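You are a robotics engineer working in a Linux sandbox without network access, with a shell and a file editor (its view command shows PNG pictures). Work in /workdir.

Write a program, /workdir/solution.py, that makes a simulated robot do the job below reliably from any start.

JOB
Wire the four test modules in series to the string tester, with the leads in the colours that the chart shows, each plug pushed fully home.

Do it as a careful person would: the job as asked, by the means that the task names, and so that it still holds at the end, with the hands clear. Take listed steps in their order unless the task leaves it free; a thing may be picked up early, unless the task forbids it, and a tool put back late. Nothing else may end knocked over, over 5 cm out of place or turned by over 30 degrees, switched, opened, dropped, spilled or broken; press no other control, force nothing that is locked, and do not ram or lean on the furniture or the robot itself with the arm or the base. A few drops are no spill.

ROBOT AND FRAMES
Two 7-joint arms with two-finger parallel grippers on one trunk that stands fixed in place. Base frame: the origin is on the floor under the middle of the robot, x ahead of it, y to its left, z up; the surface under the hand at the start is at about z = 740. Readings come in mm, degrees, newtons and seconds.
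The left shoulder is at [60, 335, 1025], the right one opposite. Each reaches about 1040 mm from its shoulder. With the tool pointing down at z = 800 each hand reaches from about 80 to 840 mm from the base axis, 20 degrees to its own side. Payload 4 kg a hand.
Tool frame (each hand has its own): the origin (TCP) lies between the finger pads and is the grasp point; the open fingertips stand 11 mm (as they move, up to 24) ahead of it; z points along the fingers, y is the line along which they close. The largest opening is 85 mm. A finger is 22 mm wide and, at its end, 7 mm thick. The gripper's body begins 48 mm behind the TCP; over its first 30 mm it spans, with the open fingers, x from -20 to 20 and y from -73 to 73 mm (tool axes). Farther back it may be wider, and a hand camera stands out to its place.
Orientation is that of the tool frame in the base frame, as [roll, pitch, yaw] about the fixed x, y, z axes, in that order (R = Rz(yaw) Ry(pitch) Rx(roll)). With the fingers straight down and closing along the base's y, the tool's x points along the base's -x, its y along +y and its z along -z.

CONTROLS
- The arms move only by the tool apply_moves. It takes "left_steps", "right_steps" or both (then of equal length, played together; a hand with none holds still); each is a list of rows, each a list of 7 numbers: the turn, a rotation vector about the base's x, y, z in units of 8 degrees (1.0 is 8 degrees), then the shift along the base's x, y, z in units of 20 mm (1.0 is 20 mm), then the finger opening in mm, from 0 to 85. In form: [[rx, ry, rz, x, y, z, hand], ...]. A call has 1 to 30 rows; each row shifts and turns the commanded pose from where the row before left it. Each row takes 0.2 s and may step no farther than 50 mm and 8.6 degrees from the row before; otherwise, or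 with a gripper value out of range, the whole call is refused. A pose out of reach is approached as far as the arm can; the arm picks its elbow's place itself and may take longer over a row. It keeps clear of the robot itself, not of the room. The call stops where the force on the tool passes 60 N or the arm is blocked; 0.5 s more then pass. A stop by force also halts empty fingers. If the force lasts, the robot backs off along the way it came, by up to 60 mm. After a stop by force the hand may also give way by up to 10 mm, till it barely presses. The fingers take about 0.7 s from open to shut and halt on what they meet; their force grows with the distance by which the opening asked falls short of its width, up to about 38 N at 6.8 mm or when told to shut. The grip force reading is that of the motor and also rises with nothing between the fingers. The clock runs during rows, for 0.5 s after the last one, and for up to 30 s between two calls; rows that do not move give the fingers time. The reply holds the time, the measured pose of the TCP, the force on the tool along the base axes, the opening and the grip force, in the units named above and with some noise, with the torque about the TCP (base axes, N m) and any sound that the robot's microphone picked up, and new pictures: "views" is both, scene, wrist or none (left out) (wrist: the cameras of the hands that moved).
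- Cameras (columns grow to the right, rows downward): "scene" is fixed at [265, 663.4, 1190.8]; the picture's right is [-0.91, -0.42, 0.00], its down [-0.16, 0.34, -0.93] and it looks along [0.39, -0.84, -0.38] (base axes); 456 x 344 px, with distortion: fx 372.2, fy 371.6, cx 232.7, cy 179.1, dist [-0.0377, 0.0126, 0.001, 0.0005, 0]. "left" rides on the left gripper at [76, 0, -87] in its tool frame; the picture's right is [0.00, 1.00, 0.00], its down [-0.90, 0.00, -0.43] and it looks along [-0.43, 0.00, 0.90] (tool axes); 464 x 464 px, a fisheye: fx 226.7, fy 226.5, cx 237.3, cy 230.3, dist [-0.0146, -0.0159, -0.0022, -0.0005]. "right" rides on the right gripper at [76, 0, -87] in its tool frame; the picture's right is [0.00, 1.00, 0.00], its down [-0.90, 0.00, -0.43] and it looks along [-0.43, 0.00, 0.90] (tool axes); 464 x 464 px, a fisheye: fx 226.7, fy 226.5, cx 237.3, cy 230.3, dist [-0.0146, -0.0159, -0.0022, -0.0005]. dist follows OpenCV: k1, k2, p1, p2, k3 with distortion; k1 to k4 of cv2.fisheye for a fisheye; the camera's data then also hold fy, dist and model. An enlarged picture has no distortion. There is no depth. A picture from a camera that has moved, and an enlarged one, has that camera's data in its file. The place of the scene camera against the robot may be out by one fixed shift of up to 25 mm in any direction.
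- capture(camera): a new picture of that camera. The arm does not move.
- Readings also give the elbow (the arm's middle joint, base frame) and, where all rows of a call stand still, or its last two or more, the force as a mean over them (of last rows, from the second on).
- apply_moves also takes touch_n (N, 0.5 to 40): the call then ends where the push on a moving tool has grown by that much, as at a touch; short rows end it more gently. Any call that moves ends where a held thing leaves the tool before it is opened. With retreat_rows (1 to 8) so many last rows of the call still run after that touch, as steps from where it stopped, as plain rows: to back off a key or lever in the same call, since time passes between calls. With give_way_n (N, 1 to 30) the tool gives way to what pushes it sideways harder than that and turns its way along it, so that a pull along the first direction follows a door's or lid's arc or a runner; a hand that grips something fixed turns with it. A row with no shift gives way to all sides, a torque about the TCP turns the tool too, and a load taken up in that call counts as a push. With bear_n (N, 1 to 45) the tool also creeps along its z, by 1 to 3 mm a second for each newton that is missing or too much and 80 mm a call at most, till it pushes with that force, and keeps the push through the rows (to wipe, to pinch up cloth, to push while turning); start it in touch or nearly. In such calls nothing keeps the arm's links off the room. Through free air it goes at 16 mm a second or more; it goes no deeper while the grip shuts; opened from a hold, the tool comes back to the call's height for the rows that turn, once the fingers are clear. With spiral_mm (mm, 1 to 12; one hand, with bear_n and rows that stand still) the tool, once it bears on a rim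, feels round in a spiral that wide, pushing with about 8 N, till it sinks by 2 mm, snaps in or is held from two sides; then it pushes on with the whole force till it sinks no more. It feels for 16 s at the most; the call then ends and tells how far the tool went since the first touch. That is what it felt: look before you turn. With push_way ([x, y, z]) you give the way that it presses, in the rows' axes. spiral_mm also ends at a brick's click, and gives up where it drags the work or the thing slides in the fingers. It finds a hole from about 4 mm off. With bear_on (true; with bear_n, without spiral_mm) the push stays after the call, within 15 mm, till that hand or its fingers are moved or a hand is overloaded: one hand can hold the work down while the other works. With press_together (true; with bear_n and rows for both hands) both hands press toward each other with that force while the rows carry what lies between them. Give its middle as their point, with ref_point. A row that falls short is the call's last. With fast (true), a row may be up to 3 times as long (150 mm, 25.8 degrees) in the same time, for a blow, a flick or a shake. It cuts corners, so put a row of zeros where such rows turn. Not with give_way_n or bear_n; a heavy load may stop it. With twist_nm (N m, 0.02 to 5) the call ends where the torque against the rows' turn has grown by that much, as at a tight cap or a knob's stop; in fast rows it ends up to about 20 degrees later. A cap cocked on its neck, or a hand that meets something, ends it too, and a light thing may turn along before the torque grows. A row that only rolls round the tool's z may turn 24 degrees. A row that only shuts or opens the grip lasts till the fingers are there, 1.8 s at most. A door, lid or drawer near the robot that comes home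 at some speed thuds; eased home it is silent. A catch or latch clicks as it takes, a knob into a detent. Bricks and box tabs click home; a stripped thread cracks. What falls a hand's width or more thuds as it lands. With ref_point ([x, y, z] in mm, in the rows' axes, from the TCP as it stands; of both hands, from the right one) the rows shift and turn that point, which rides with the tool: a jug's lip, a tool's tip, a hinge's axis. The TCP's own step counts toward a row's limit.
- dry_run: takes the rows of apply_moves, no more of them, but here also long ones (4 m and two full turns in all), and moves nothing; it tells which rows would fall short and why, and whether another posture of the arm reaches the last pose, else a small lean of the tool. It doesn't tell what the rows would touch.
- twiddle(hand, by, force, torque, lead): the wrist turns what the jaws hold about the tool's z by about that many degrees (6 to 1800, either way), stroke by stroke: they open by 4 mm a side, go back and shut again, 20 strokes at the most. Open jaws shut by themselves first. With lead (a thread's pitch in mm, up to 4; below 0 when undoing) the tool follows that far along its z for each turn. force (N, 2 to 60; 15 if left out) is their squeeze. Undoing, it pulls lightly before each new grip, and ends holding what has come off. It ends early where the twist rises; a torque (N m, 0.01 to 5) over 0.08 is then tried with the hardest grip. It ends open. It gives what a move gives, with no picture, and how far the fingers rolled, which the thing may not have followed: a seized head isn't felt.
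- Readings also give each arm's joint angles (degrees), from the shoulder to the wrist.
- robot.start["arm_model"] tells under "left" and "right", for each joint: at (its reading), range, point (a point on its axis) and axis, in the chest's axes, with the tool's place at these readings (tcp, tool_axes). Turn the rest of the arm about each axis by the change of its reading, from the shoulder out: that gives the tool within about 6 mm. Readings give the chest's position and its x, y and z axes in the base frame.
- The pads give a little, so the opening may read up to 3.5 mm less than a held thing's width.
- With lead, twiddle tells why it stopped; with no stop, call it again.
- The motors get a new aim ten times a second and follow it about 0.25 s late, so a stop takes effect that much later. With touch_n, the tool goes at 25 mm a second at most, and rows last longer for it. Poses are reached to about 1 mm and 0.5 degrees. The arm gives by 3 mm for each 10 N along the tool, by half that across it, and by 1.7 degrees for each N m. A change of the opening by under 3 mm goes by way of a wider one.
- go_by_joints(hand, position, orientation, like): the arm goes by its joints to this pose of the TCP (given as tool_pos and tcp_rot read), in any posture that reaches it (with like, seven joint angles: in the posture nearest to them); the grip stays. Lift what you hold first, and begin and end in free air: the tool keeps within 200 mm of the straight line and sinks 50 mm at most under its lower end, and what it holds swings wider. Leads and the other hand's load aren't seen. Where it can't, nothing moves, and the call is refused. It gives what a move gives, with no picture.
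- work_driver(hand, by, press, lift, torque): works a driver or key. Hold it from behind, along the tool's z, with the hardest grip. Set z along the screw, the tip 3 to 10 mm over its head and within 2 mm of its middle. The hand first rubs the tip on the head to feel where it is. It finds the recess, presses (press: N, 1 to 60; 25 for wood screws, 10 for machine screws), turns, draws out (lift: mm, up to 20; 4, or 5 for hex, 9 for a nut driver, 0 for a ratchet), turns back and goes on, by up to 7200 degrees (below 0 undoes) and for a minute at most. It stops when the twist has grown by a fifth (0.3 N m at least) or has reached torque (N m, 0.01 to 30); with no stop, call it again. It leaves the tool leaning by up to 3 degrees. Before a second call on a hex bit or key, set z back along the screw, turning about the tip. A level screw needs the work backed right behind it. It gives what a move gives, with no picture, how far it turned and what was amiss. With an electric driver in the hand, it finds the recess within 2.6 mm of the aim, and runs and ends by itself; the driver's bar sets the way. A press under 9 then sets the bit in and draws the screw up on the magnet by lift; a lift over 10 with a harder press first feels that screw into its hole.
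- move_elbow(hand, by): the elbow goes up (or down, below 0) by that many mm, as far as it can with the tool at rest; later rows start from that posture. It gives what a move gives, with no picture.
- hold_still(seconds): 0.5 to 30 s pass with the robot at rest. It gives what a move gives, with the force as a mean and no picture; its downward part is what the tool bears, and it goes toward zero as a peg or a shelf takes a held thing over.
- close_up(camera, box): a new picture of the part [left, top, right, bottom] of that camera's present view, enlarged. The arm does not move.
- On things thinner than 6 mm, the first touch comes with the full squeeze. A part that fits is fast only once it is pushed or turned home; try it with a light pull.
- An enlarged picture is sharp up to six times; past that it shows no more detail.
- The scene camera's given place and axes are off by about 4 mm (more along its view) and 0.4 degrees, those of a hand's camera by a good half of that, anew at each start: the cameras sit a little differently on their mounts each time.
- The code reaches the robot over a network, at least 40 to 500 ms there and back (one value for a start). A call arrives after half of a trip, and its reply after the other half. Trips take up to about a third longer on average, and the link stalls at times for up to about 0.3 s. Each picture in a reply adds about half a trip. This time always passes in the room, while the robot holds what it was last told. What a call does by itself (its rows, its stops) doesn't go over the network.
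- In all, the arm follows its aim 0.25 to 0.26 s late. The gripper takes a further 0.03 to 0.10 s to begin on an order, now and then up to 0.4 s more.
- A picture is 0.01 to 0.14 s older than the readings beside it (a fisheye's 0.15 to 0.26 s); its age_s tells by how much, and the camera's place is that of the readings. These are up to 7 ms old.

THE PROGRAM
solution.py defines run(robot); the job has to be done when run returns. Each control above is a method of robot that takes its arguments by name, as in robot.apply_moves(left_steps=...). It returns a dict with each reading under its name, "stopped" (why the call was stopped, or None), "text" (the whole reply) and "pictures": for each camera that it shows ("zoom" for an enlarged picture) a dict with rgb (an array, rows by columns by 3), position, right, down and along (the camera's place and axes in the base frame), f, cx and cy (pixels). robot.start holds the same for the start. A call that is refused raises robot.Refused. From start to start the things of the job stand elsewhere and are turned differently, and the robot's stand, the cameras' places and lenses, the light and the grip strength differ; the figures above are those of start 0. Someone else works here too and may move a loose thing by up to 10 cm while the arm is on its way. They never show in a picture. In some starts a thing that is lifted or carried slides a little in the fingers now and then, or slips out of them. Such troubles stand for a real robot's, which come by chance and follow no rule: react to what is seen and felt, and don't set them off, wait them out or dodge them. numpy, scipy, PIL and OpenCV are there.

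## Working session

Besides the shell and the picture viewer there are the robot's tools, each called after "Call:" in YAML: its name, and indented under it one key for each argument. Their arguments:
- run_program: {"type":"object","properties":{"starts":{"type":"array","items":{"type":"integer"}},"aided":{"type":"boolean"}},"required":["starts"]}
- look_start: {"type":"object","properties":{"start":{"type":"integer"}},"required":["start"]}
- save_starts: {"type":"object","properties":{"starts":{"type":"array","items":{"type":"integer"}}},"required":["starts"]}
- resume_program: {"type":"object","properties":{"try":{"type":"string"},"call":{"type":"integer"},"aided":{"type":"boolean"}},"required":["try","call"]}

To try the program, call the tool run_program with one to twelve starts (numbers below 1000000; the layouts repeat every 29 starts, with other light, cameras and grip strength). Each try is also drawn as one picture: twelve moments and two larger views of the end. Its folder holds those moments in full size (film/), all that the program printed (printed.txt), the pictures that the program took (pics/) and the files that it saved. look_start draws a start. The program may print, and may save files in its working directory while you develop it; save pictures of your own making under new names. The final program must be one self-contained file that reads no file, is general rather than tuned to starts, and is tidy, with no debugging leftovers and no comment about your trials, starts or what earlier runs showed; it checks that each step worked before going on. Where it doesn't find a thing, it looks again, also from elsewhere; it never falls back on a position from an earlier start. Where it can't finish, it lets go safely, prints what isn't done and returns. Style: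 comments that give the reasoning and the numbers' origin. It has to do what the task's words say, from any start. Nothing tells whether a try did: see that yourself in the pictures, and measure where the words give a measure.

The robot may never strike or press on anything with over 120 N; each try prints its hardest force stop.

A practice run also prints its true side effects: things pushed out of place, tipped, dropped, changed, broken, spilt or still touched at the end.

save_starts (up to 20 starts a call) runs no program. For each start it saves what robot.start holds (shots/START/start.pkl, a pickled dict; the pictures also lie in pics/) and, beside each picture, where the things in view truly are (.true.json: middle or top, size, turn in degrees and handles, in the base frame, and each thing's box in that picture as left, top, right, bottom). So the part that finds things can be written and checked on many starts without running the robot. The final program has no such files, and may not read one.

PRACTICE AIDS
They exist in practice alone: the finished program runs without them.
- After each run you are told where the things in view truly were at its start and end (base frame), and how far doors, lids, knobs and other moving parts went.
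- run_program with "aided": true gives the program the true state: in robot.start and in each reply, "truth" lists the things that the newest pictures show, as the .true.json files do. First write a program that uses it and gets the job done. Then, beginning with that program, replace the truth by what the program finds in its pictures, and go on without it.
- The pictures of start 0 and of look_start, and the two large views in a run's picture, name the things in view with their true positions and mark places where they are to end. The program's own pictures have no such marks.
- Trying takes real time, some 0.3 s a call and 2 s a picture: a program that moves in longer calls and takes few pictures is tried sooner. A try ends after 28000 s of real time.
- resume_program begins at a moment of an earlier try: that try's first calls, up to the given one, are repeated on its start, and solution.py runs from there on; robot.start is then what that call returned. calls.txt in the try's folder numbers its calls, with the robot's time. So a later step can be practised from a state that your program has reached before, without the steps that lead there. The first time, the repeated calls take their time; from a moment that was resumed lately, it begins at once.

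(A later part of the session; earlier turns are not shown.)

```bash
cd /workdir && md5sum solution.py dev/final_v7.py && wc -l solution.py && grep -n "truth\|open(\|pickle\|imwrite\|np.save\|np.load" solution.py | head -20; ls runs | tail -15
```

```text
9c57e59424cc030b9244d300bc44215b  solution.py
9c57e59424cc030b9244d300bc44215b  dev/final_v7.py
1625 solution.py
043_start222
043_start223
044_start213
045_start300
045_start301
045_start302
045_start303
045_start304
045_start305
045_start306
045_start307
045_start308
045_start309
045_start310
045_start311
```

View /workdir/runs/045_start311/film.png

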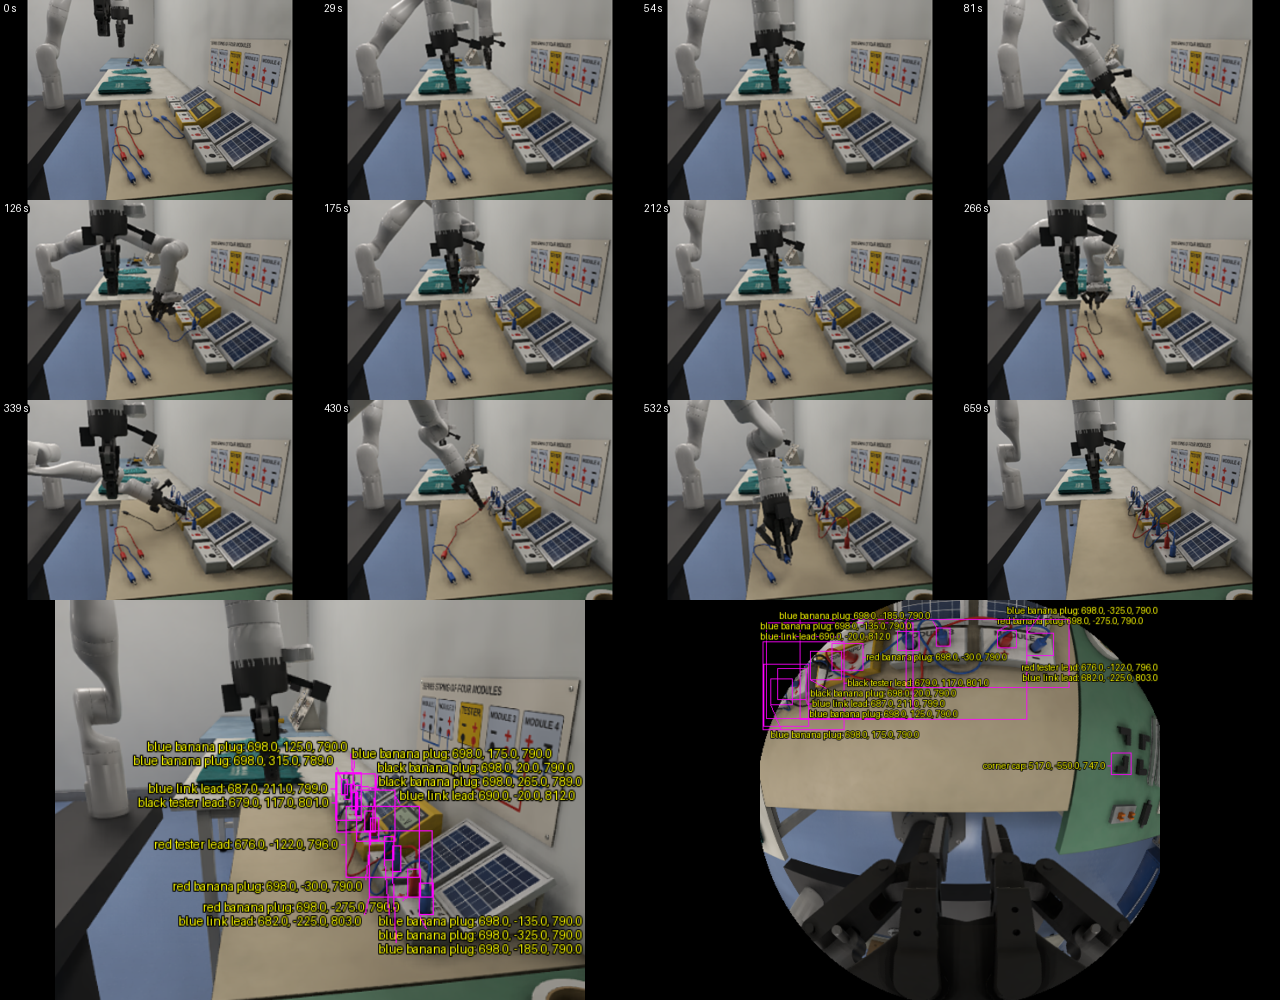

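Call:
run_program:
  starts: [312,313,314,315,316,317,318,319,320,321,322,323]

```text
start 312: the program ran to its end; ended at 730 s after 319 calls; force stops 0; side effects: none; picture: runs/046_start312/film.png
truly, at the start (base frame, mm): black tester lead middle [522.0, 42.0, 743.0]; black banana plug middle [531.0, 186.0, 747.0], turned 23.0 degrees; black banana plug middle [572.0, 178.0, 747.0], turned -99.0 degrees; red tester lead middle [584.0, -218.0, 746.0]; red banana plug middle [544.0, -353.0, 747.0], turned 16.0 degrees; red banana plug middle [586.0, -361.0, 747.0], turned 10.0 degrees; blue link lead middle [567.0, 189.0, 743.0]; blue banana plug middle [521.0, 302.0, 747.0], turned 139.0 degrees; blue banana plug middle [562.0, 311.0, 747.0], turned 143.0 degrees; blue link lead middle [675.0, -112.0, 743.0]; blue banana plug middle [619.0, -3.0, 747.0], turned 161.0 degrees; blue banana plug middle [659.0, 9.0, 747.0], turned 155.0 degrees; blue link lead middle [561.0, -139.0, 743.0]; blue banana plug middle [603.0, -253.0, 747.0], turned -168.0 degrees; blue banana plug middle [639.0, -232.0, 747.0], turned -174.0 degrees
truly, at the end (base frame, mm): black tester lead middle [729.0, 113.0, 795.0]; black banana plug middle [748.0, 265.0, 790.0], turned 0.0 degrees; black banana plug middle [748.0, 20.0, 790.0], turned 0.0 degrees; red tester lead middle [747.0, -123.0, 820.0]; red banana plug middle [748.0, -30.0, 790.0], turned 179.0 degrees; red banana plug middle [748.0, -275.0, 790.0], turned -87.0 degrees; blue link lead middle [732.0, 213.0, 803.0]; blue banana plug middle [748.0, 315.0, 790.0], turned 65.0 degrees; blue banana plug middle [748.0, 175.0, 790.0], turned -1.0 degrees; blue link lead middle [740.0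, -21.0, 810.0]; blue banana plug middle [748.0, 125.0, 790.0], turned 24.0 degrees; blue banana plug middle [748.0, -134.0, 790.0], turned 0.0 degrees; blue link lead middle [731.0, -239.0, 801.0]; blue banana plug middle [748.0, -185.0, 790.0], turned 180.0 degrees; blue banana plug middle [748.0, -324.0, 790.0], turned 106.0 degrees; corner cap middle [567.0, -550.0, 747.0], turned 4.0 degrees

start 313: the program ran to its end; ended at 804 s after 385 calls; force stops 0; side effects: none; picture: runs/046_start313/film.png
truly, at the start (base frame, mm): black tester lead middle [512.0, 54.0, 743.0]; black banana plug middle [504.0, 192.0, 747.0], turned 52.0 degrees; black banana plug middle [546.0, 196.0, 747.0], turned 55.0 degrees; red tester lead middle [517.0, -234.0, 743.0]; red banana plug middle [497.0, -377.0, 747.0], turned 141.0 degrees; red banana plug middle [539.0, -377.0, 747.0], turned 41.0 degrees; blue link lead middle [577.0, 216.0, 743.0]; blue banana plug middle [509.0, 318.0, 747.0], turned 157.0 degrees; blue banana plug middle [548.0, 333.0, 747.0], turned 156.0 degrees; blue link lead middle [600.0, -139.0, 744.0]; blue banana plug middle [537.0, -36.0, 747.0], turned 32.0 degrees; blue banana plug middle [576.0, -18.0, 747.0], turned 61.0 degrees; blue link lead middle [624.0, -223.0, 744.0]; blue banana plug middle [595.0, -341.0, 747.0], turned 13.0 degrees; blue banana plug middle [638.0, -344.0, 747.0], turned 17.0 degrees
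truly, at the end (base frame, mm): black tester lead middle [688.0, 96.0, 812.0]; black banana plug middle [698.0, 265.0, 790.0], turned 0.0 degrees; black banana plug middle [698.0, 20.0, 790.0], turned 0.0 degrees; red tester lead middle [689.0, -105.0, 809.0]; red banana plug middle [698.0, -275.0, 790.0], turned -180.0 degrees; red banana plug middle [698.0, -30.0, 790.0], turned 180.0 degrees; blue link lead middle [688.0, 211.0, 801.0]; blue banana plug middle [698.0, 315.0, 790.0], turned 88.0 degrees; blue banana plug middle [698.0, 175.0, 790.0], turned 0.0 degrees; blue link lead middle [692.0, -32.0, 805.0]; blue banana plug middle [698.0, 125.0, 790.0], turned 88.0 degrees; blue banana plug middle [698.0, -135.0, 790.0], turned 0.0 degrees; blue link lead middle [682.0, -209.0, 809.0]; blue banana plug middle [698.0, -325.0, 790.0], turned 180.0 degrees; blue banana plug middle [698.0, -185.0, 790.0], turned 179.0 degrees; corner cap middle [517.0, -550.0, 747.0], turned 4.0 degrees
Trying again: the plug does not go home

start 314: the program ran to its end; ended at 834 s after 373 calls; force stops 0; side effects: none; picture: runs/046_start314/film.png
truly, at the start (base frame, mm): black tester lead middle [514.0, 59.0, 743.0]; black banana plug middle [500.0, 202.0, 747.0], turned 39.0 degrees; black banana plug middle [542.0, 200.0, 747.0], turned 132.0 degrees; red tester lead middle [591.0, -49.0, 743.0]; red banana plug middle [547.0, -168.0, 747.0], turned 1.0 degrees; red banana plug middle [581.0, -192.0, 747.0], turned 124.0 degrees; blue link lead middle [628.0, 112.0, 743.0]; blue banana plug middle [621.0, 216.0, 747.0], turned 153.0 degrees; blue banana plug middle [663.0, 215.0, 747.0], turned 39.0 degrees; blue link lead middle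 [685.0, -68.0, 743.0]; blue banana plug middle [628.0, 31.0, 747.0], turned 174.0 degrees; blue banana plug middle [662.0, 55.0, 747.0], turned 180.0 degrees; blue link lead middle [596.0, -223.0, 743.0]; blue banana plug middle [563.0, -340.0, 747.0], turned 67.0 degrees; blue banana plug middle [602.0, -325.0, 747.0], turned 174.0 degrees
truly, at the end (base frame, mm): black tester lead middle [721.0, 118.0, 799.0]; black banana plug middle [748.0, 265.0, 789.0], turned 0.0 degrees; black banana plug middle [748.0, 20.0, 790.0], turned 0.0 degrees; red tester lead middle [724.0, -126.0, 792.0]; red banana plug middle [748.0, -275.0, 790.0], turned -179.0 degrees; red banana plug middle [748.0, -30.0, 790.0], turned -178.0 degrees; blue link lead middle [719.0, 220.0, 793.0]; blue banana plug middle [748.0, 315.0, 790.0], turned 0.0 degrees; blue banana plug middle [748.0, 175.0, 790.0], turned 82.0 degrees; blue link lead middle [768.0, -18.0, 825.0]; blue banana plug middle [748.0, -135.0, 790.0], turned 0.0 degrees; blue banana plug middle [748.0, 125.0, 790.0], turned 0.0 degrees; blue link lead middle [737.0, -250.0, 805.0]; blue banana plug middle [748.0, -325.0, 790.0], turned 178.0 degrees; blue banana plug middle [748.0, -185.0, 789.0], turned -180.0 degrees; corner cap middle [567.0, -550.0, 747.0], turned 4.0 degrees

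start 315: the program ran to its end; ended at 614 s after 298 calls; force stops 0; side effects: none; picture: runs/046_start315/film.png
truly, at the start (base frame, mm): black tester lead middle [507.0, 54.0, 743.0]; black banana plug middle [544.0, 193.0, 747.0], turned 16.0 degrees; black banana plug middle [583.0, 176.0, 747.0], turned 18.0 degrees; red tester lead middle [570.0, -115.0, 743.0]; red banana plug middle [518.0, -250.0, 747.0], turned 36.0 degrees; red banana plug middle [557.0, -258.0, 747.0], turned 126.0 degrees; blue link lead middle [623.0, 167.0, 743.0]; blue banana plug middle [559.0, 273.0, 747.0], turned 157.0 degrees; blue banana plug middle [600.0, 282.0, 747.0], turned 149.0 degrees; blue link lead middle [599.0, -218.0, 744.0]; blue banana plug middle [567.0, -98.0, 747.0], turned -93.0 degrees; blue banana plug middle [626.0, -97.0, 747.0], turned 33.0 degrees; blue link lead middle [631.0, -165.0, 747.0]; blue banana plug middle [638.0, -286.0, 747.0], turned -173.0 degrees; blue banana plug middle [678.0, -275.0, 747.0], turned 177.0 degrees
truly, at the end (base frame, mm): black tester lead middle [729.0, 63.0, 794.0]; black banana plug middle [748.0, 215.0, 790.0], turned -2.0 degrees; black banana plug middle [748.0, -30.0, 790.0], turned 2.0 degrees; red tester lead middle [731.0, -175.0, 807.0]; red banana plug middle [748.0, -325.0, 790.0], turned -179.0 degrees; red banana plug middle [748.0, -80.0, 790.0], turned -180.0 degrees; blue link lead middle [730.0, 169.0, 806.0]; blue banana plug middle [748.0, 265.0, 790.0], turned 4.0 degrees; blue banana plug middle [748.0, 125.0, 790.0], turned 0.0 degrees; blue link lead middle [740.0, -71.0, 816.0]; blue banana plug middle [748.0, 75.0, 790.0], turned 88.0 degrees; blue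 banana plug middle [748.0, -185.0, 790.0], turned 1.0 degrees; blue link lead middle [728.0, -284.0, 813.0]; blue banana plug middle [748.0, -375.0, 790.0], turned 114.0 degrees; blue banana plug middle [748.0, -235.0, 790.0], turned 92.0 degrees; corner cap middle [567.0, -600.0, 747.0], turned 4.0 degrees

start 316: the program ran to its end; ended at 705 s after 303 calls; force stops 0; side effects: none; picture: runs/046_start316/film.png
truly, at the start (base frame, mm): black tester lead middle [481.0, 173.0, 742.0]; black banana plug middle [536.0, 307.0, 747.0], turned -17.0 degrees; black banana plug middle [572.0, 285.0, 747.0], turned -16.0 degrees; red tester lead middle [594.0, -131.0, 743.0]; red banana plug middle [564.0, -273.0, 747.0], turned 136.0 degrees; red banana plug middle [606.0, -275.0, 747.0], turned 37.0 degrees; blue link lead middle [684.0, 164.0, 743.0]; blue banana plug middle [640.0, 275.0, 747.0], turned 157.0 degrees; blue banana plug middle [680.0, 287.0, 747.0], turned 151.0 degrees; blue link lead middle [671.0, -101.0, 743.0]; blue banana plug middle [604.0, -3.0, 747.0], turned 171.0 degrees; blue banana plug middle [640.0, 18.0, 747.0], turned 165.0 degrees; blue link lead middle [637.0, -256.0, 743.0]; blue banana plug middle [611.0, -377.0, 747.0], turned 140.0 degrees; blue banana plug middle [653.0, -376.0, 747.0], turned 139.0 degrees; corner cap middle [567.0, -550.0, 747.0], turned 4.0 degrees
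truly, at the end (base frame, mm): black tester lead middle [721.0, 115.0, 799.0]; black banana plug middle [748.0, 265.0, 790.0], turned 0.0 degrees; black banana plug middle [748.0, 20.0, 790.0], turned 1.0 degrees; red tester lead middle [732.0, -115.0, 799.0]; red banana plug middle [748.0, -275.0, 790.0], turned 179.0 degrees; red banana plug middle [748.0, -30.0, 790.0], turned 179.0 degrees; blue link lead middle [736.0, 218.0, 802.0]; blue banana plug middle [748.0, 315.0, 790.0], turned 90.0 degrees; blue banana plug middle [748.0, 175.0, 790.0], turned 72.0 degrees; blue link lead middle [734.0, -21.0, 806.0]; blue banana plug middle [748.0, 125.0, 790.0], turned 23.0 degrees; blue banana plug middle [748.0, -135.0, 790.0], turned 1.0 degrees; blue link lead middle [735.0, -224.0, 805.0]; blue banana plug middle [748.0, -325.0, 790.0], turned 114.0 degrees; blue banana plug middle [748.0, -185.0, 790.0], turned 180.0 degrees; corner cap middle [567.0, -550.0, 747.0], turned 4.0 degrees

start 317: the program ran to its end; ended at 543 s after 276 calls; force stops 0; side effects: none; picture: runs/046_start317/film.png
truly, at the start (base frame, mm): black tester lead middle [456.0, 118.0, 737.0]; black banana plug middle [528.0, 243.0, 747.0], turned -38.0 degrees; black banana plug middle [561.0, 216.0, 747.0], turned -38.0 degrees; red tester lead middle [532.0, -115.0, 743.0]; red banana plug middle [551.0, -259.0, 747.0], turned 156.0 degrees; red banana plug middle [592.0, -247.0, 747.0], turned 56.0 degrees; blue link lead middle [600.0, 94.0, 743.0]; blue banana plug middle [630.0, 212.0, 747.0], turned 116.0 degrees; blue banana plug middle [668.0, 195.0, 747.0], turned 108.0 degrees; blue link lead middle [640.0, -134.0, 744.0]; blue banana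 plug middle [602.0, -18.0, 747.0], turned 23.0 degrees; blue banana plug middle [644.0, -12.0, 747.0], turned 23.0 degrees; blue link lead middle [665.0, -256.0, 743.0]; blue banana plug middle [618.0, -369.0, 747.0], turned 127.0 degrees; blue banana plug middle [659.0, -378.0, 747.0], turned 122.0 degrees
truly, at the end (base frame, mm): black tester lead middle [729.0, 70.0, 801.0]; black banana plug middle [748.0, 215.0, 790.0], turned -1.0 degrees; black banana plug middle [748.0, -30.0, 790.0], turned 1.0 degrees; red tester lead middle [732.0, -174.0, 804.0]; red banana plug middle [748.0, -325.0, 789.0], turned -180.0 degrees; red banana plug middle [748.0, -80.0, 789.0], turned 179.0 degrees; blue link lead middle [738.0, 161.0, 801.0]; blue banana plug middle [748.0, 265.0, 790.0], turned 86.0 degrees; blue banana plug middle [748.0, 125.0, 790.0], turned 1.0 degrees; blue link lead middle [748.0, -71.0, 814.0]; blue banana plug middle [748.0, 75.0, 790.0], turned 87.0 degrees; blue banana plug middle [748.0, -185.0, 789.0], turned -1.0 degrees; blue link lead middle [735.0, -268.0, 800.0]; blue banana plug middle [748.0, -374.0, 790.0], turned 174.0 degrees; blue banana plug middle [748.0, -235.0, 790.0], turned -179.0 degrees; corner cap middle [567.0, -600.0, 747.0], turned 4.0 degrees

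start 318: the program ran to its end; ended at 781 s after 337 calls; force stops 0; side effects: none; picture: runs/046_start318/film.png
truly, at the start (base frame, mm): black tester lead middle [534.0, 179.0, 743.0]; black banana plug middle [531.0, 323.0, 747.0], turned 33.0 degrees; black banana plug middle [573.0, 318.0, 747.0], turned 131.0 degrees; red tester lead middle [594.0, -229.0, 743.0]; red banana plug middle [529.0, -358.0, 747.0], turned 115.0 degrees; red banana plug middle [569.0, -372.0, 747.0], turned 28.0 degrees; blue link lead middle [608.0, 157.0, 743.0]; blue banana plug middle [640.0, 275.0, 747.0], turned 118.0 degrees; blue banana plug middle [678.0, 258.0, 747.0], turned 51.0 degrees; blue link lead middle [671.0, -83.0, 743.0]; blue banana plug middle [607.0, 21.0, 747.0], turned 170.0 degrees; blue banana plug middle [646.0, 37.0, 747.0], turned 156.0 degrees; blue link lead middle [677.0, -168.0, 749.0]; blue banana plug middle [630.0, -274.0, 747.0], turned 154.0 degrees; blue banana plug middle [670.0, -287.0, 747.0], turned -16.0 degrees; corner cap middle [567.0, -550.0, 747.0], turned 4.0 degrees
truly, at the end (base frame, mm): black tester lead middle [722.0, 111.0, 810.0]; black banana plug middle [748.0, 265.0, 790.0], turned 2.0 degrees; black banana plug middle [748.0, 20.0, 790.0], turned 1.0 degrees; red tester lead middle [733.0, -115.0, 807.0]; red banana plug middle [748.0, -274.0, 790.0], turned 177.0 degrees; red banana plug middle [748.0, -30.0, 790.0], turned 180.0 degrees; blue link lead middle [732.0, 219.0, 803.0]; blue banana plug middle [748.0, 315.0, 790.0], turned 67.0 degrees; blue banana plug middle [748.0, 175.0, 790.0], turned 78.0 degrees; blue link lead middle [741.0, -21.0, 812.0]; blue banana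 plug middle [748.0, 125.0, 790.0], turned 23.0 degrees; blue banana plug middle [748.0, -135.0, 790.0], turned -2.0 degrees; blue link lead middle [755.0, -247.0, 901.0]; blue banana plug middle [748.0, -325.0, 790.0], turned 91.0 degrees; blue banana plug middle [748.0, -185.0, 790.0], turned -179.0 degrees; corner cap middle [567.0, -550.0, 747.0], turned 4.0 degrees

start 319: the program ran to its end; ended at 836 s after 404 calls; force stops 0; side effects: none; picture: runs/046_start319/film.png
truly, at the start (base frame, mm): black tester lead middle [512.0, -32.0, 743.0]; black banana plug middle [472.0, 101.0, 747.0], turned 63.0 degrees; black banana plug middle [512.0, 114.0, 747.0], turned 63.0 degrees; red tester lead middle [412.0, -195.0, 739.0]; red banana plug middle [472.0, -326.0, 747.0], turned -155.0 degrees; red banana plug middle [507.0, -303.0, 747.0], turned -155.0 degrees; blue link lead middle [556.0, 76.0, 743.0]; blue banana plug middle [560.0, 200.0, 747.0], turned 118.0 degrees; blue banana plug middle [596.0, 180.0, 747.0], turned 15.0 degrees; blue link lead middle [598.0, -185.0, 743.0]; blue banana plug middle [575.0, -65.0, 747.0], turned 142.0 degrees; blue banana plug middle [617.0, -64.0, 747.0], turned 135.0 degrees; blue link lead middle [643.0, -289.0, 757.0]; blue banana plug middle [584.0, -387.0, 747.0], turned 128.0 degrees; blue banana plug middle [620.0, -409.0, 747.0], turned 129.0 degrees
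truly, at the end (base frame, mm): black tester lead middle [665.0, 63.0, 789.0]; black banana plug middle [698.0, 215.0, 790.0], turned 2.0 degrees; black banana plug middle [698.0, -30.0, 790.0], turned -11.0 degrees; red tester lead middle [678.0, -186.0, 805.0]; red banana plug middle [698.0, -325.0, 790.0], turned -177.0 degrees; red banana plug middle [698.0, -80.0, 790.0], turned 180.0 degrees; blue link lead middle [679.0, 159.0, 806.0]; blue banana plug middle [698.0, 265.0, 790.0], turned 24.0 degrees; blue banana plug middle [698.0, 125.0, 790.0], turned 0.0 degrees; blue link lead middle [674.0, -62.0, 796.0]; blue banana plug middle [698.0, 75.0, 790.0], turned 0.0 degrees; blue banana plug middle [698.0, -184.0, 790.0], turned -4.0 degrees; blue link lead middle [684.0, -272.0, 809.0]; blue banana plug middle [698.0, -375.0, 790.0], turned 178.0 degrees; blue banana plug middle [698.0, -235.0, 790.0], turned 98.0 degrees; corner cap middle [517.0, -600.0, 747.0], turned 4.0 degrees

start 320: the program ran to its end; ended at 976 s after 436 calls; force stops 0; side effects: none; picture: runs/046_start320/film.png
truly, at the start (base frame, mm): black tester lead middle [579.0, 202.0, 743.0]; black banana plug middle [540.0, 323.0, 747.0], turned 167.0 degrees; black banana plug middle [575.0, 347.0, 747.0], turned 80.0 degrees; red tester lead middle [549.0, -162.0, 743.0]; red banana plug middle [507.0, -301.0, 747.0], turned 127.0 degrees; red banana plug middle [548.0, -307.0, 747.0], turned 36.0 degrees; blue link lead middle [666.0, 122.0, 743.0]; blue banana plug middle [604.0, 226.0, 747.0], turned 171.0 degrees; blue banana plug middle [642.0, 243.0, 747.0], turned 157.0 degrees; blue link lead middle [619.0, -94.0, 743.0]; blue banana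 plug middle [628.0, 28.0, 747.0], turned 149.0 degrees; blue banana plug middle [669.0, 18.0, 747.0], turned 146.0 degrees; blue link lead middle [617.0, -212.0, 744.0]; blue banana plug middle [589.0, -331.0, 747.0], turned 164.0 degrees; blue banana plug middle [631.0, -333.0, 747.0], turned 161.0 degrees
truly, at the end (base frame, mm): black tester lead middle [723.0, 122.0, 795.0]; black banana plug middle [748.0, 265.0, 790.0], turned -1.0 degrees; black banana plug middle [748.0, 20.0, 790.0], turned 0.0 degrees; red tester lead middle [723.0, -127.0, 805.0]; red banana plug middle [748.0, -275.0, 790.0], turned -179.0 degrees; red banana plug middle [748.0, -30.0, 790.0], turned -145.0 degrees; blue link lead middle [732.0, 214.0, 802.0]; blue banana plug middle [748.0, 315.0, 790.0], turned 22.0 degrees; blue banana plug middle [748.0, 175.0, 790.0], turned 73.0 degrees; blue link lead middle [741.0, -23.0, 832.0]; blue banana plug middle [748.0, -135.0, 790.0], turned 0.0 degrees; blue banana plug middle [748.0, 125.0, 790.0], turned -23.0 degrees; blue link lead middle [724.0, -225.0, 792.0]; blue banana plug middle [748.0, -325.0, 790.0], turned 179.0 degrees; blue banana plug middle [748.0, -185.0, 790.0], turned -34.0 degrees; corner cap middle [567.0, -550.0, 747.0], turned 4.0 degrees
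Trying again: the plug does not sit well in the fingers

start 321: the program ran to its end; ended at 727 s after 342 calls; force stops 0; side effects: none; picture: runs/046_start321/film.png
truly, at the start (base frame, mm): black tester lead middle [449.0, 53.0, 743.0]; black banana plug middle [458.0, 197.0, 747.0], turned 31.0 degrees; black banana plug middle [499.0, 188.0, 747.0], turned 121.0 degrees; red tester lead middle [454.0, -160.0, 743.0]; red banana plug middle [502.0, -297.0, 747.0], turned 169.0 degrees; red banana plug middle [529.0, -282.0, 747.0], turned 59.0 degrees; blue link lead middle [555.0, 82.0, 743.0]; blue banana plug middle [554.0, 204.0, 747.0], turned 131.0 degrees; blue banana plug middle [595.0, 197.0, 747.0], turned 123.0 degrees; blue link lead middle [593.0, -159.0, 744.0]; blue banana plug middle [517.0, -65.0, 747.0], turned -166.0 degrees; blue banana plug middle [551.0, -43.0, 747.0], turned -164.0 degrees; blue link lead middle [568.0, -238.0, 744.0]; blue banana plug middle [570.0, -365.0, 747.0], turned 40.0 degrees; blue banana plug middle [606.0, -347.0, 747.0], turned 19.0 degrees
truly, at the end (base frame, mm): black tester lead middle [668.0, 67.0, 797.0]; black banana plug middle [698.0, 215.0, 789.0], turned 0.0 degrees; black banana plug middle [698.0, -30.0, 790.0], turned 0.0 degrees; red tester lead middle [678.0, -177.0, 803.0]; red banana plug middle [698.0, -325.0, 790.0], turned -180.0 degrees; red banana plug middle [698.0, -80.0, 790.0], turned -161.0 degrees; blue link lead middle [684.0, 167.0, 803.0]; blue banana plug middle [698.0, 265.0, 790.0], turned 67.0 degrees; blue banana plug middle [698.0, 125.0, 790.0], turned 87.0 degrees; blue link lead middle [688.0, -74.0, 807.0]; blue banana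 plug middle [698.0, 75.0, 790.0], turned 64.0 degrees; blue banana plug middle [698.0, -185.0, 790.0], turned 0.0 degrees; blue link lead middle [685.0, -263.0, 803.0]; blue banana plug middle [698.0, -375.0, 790.0], turned 178.0 degrees; blue banana plug middle [698.0, -235.0, 790.0], turned 156.0 degrees; corner cap middle [517.0, -600.0, 747.0], turned 4.0 degrees

start 322: the program ran to its end; ended at 790 s after 387 calls; force stops 0; side effects: none; picture: runs/046_start322/film.png
truly, at the start (base frame, mm): black tester lead middle [517.0, 50.0, 743.0]; black banana plug middle [489.0, 192.0, 747.0], turned 44.0 degrees; black banana plug middle [531.0, 194.0, 747.0], turned 138.0 degrees; red tester lead middle [505.0, -113.0, 743.0]; red banana plug middle [494.0, -231.0, 747.0], turned -13.0 degrees; red banana plug middle [530.0, -252.0, 747.0], turned 22.0 degrees; blue link lead middle [631.0, 92.0, 743.0]; blue banana plug middle [577.0, 200.0, 747.0], turned 162.0 degrees; blue banana plug middle [617.0, 215.0, 747.0], turned 156.0 degrees; blue link lead middle [613.0, -191.0, 743.0]; blue banana plug middle [596.0, -70.0, 747.0], turned 141.0 degrees; blue banana plug middle [638.0, -71.0, 747.0], turned 73.0 degrees; blue link lead middle [482.0, -261.0, 747.0]; blue banana plug middle [495.0, -381.0, 747.0], turned 146.0 degrees; blue banana plug middle [535.0, -369.0, 747.0], turned 166.0 degrees; corner cap middle [517.0, -600.0, 747.0], turned 4.0 degrees
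truly, at the end (base frame, mm): black tester lead middle [675.0, 77.0, 801.0]; black banana plug middle [698.0, 215.0, 790.0], turned 0.0 degrees; black banana plug middle [698.0, -30.0, 790.0], turned 0.0 degrees; red tester lead middle [680.0, -179.0, 795.0]; red banana plug middle [698.0, -325.0, 790.0], turned -100.0 degrees; red banana plug middle [698.0, -80.0, 790.0], turned -179.0 degrees; blue link lead middle [682.0, 166.0, 803.0]; blue banana plug middle [698.0, 265.0, 790.0], turned 67.0 degrees; blue banana plug middle [698.0, 125.0, 790.0], turned 87.0 degrees; blue link lead middle [687.0, -75.0, 812.0]; blue banana plug middle [698.0, -185.0, 790.0], turned -1.0 degrees; blue banana plug middle [698.0, 75.0, 790.0], turned -158.0 degrees; blue link lead middle [671.0, -277.0, 802.0]; blue banana plug middle [698.0, -375.0, 790.0], turned 178.0 degrees; blue banana plug middle [698.0, -235.0, 790.0], turned -179.0 degrees; corner cap middle [517.0, -600.0, 747.0], turned 4.0 degrees
Trying again: the plug does not sit well in the fingers

start 323: the program ran to its end; ended at 1243 s after 483 calls; force stops 1, the hardest at 67 N; side effects: none; picture: runs/046_start323/film.png
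truly, at the start (base frame, mm): black tester lead middle [550.0, 148.0, 743.0]; black banana plug middle [461.0, 259.0, 747.0], turned 36.0 degrees; black banana plug middle [495.0, 282.0, 747.0], turned 42.0 degrees; red tester lead middle [525.0, -225.0, 743.0]; red banana plug middle [491.0, -365.0, 747.0], turned 127.0 degrees; red banana plug middle [533.0, -369.0, 747.0], turned 54.0 degrees; blue link lead middle [568.0, 123.0, 745.0]; blue banana plug middle [568.0, 246.0, 747.0], turned -91.0 degrees; blue banana plug middle [608.0, 238.0, 747.0], turned 28.0 degrees; blue link lead middle [600.0, -37.0, 743.0]; blue banana plug middle [597.0, 88.0, 747.0], turned 15.0 degrees; blue banana plug middle [639.0, 76.0, 747.0], turned 144.0 degrees; blue link lead middle [557.0, -203.0, 758.0]; blue banana plug middle [557.0, -322.0, 747.0], turned -178.0 degrees; blue banana plug middle [592.0, -318.0, 747.0], turned -158.0 degrees
truly, at the end (base frame, mm): black tester lead middle [722.0, 134.0, 821.0]; black banana plug middle [698.0, 265.0, 790.0], turned 64.0 degrees; black banana plug middle [698.0, 20.0, 790.0], turned -16.0 degrees; red tester lead middle [683.0, -121.0, 799.0]; red banana plug middle [698.0, -275.0, 790.0], turned 179.0 degrees; red banana plug middle [698.0, -30.0, 790.0], turned 179.0 degrees; blue link lead middle [691.0, 184.0, 848.0]; blue banana plug middle [698.0, 315.0, 790.0], turned -23.0 degrees; blue banana plug middle [698.0, 175.0, 790.0], turned 100.0 degrees; blue link lead middle [695.0, -20.0, 830.0]; blue banana plug middle [698.0, 125.0, 790.0], turned 160.0 degrees; blue banana plug middle [698.0, -135.0, 790.0], turned -90.0 degrees; blue link lead middle [684.0, -220.0, 803.0]; blue banana plug middle [698.0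, -185.0, 790.0], turned -179.0 degrees; blue banana plug middle [698.0, -325.0, 790.0], turned 0.0 degrees; corner cap middle [517.0, -550.0, 747.0], turned 4.0 degrees
Trying again: the plug does not sit well in the fingers
Trying again: the plug is no longer where it was seen
```

```bash
cd /workdir && md5sum solution.py dev/final_v7.py && for s in 312 313 314 315 316 317 318 319 320 321 322 323; do echo "== $s: $(cat runs/046_start$s/printed.txt | tr '\n' '|')"; done; ls runs/046_start323; echo; grep -n -i "stop\|force" runs/046_start323/calls.txt | head -20; head -5 runs/046_start323/calls.txt | cut -c1-250
```

```text
9c57e59424cc030b9244d300bc44215b  solution.py
9c57e59424cc030b9244d300bc44215b  dev/final_v7.py
== 312: 
== 313: Trying again: the plug does not go home|
== 314: 
== 315: 
== 316: 
== 317: 
== 318: 
== 319: 
== 320: Trying again: the plug does not sit well in the fingers|
== 321: 
== 322: Trying again: the plug does not sit well in the fingers|
== 323: Trying again: the plug does not sit well in the fingers|Trying again: the plug is no longer where it was seen|
calls.txt
film
film.png
pics
printed.txt
solution.py

1 5.8 s apply_moves
2 6.2 s capture
3 8.1 s apply_moves
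4 18.2 s go_by_joints
5 19.8 s apply_moves
```

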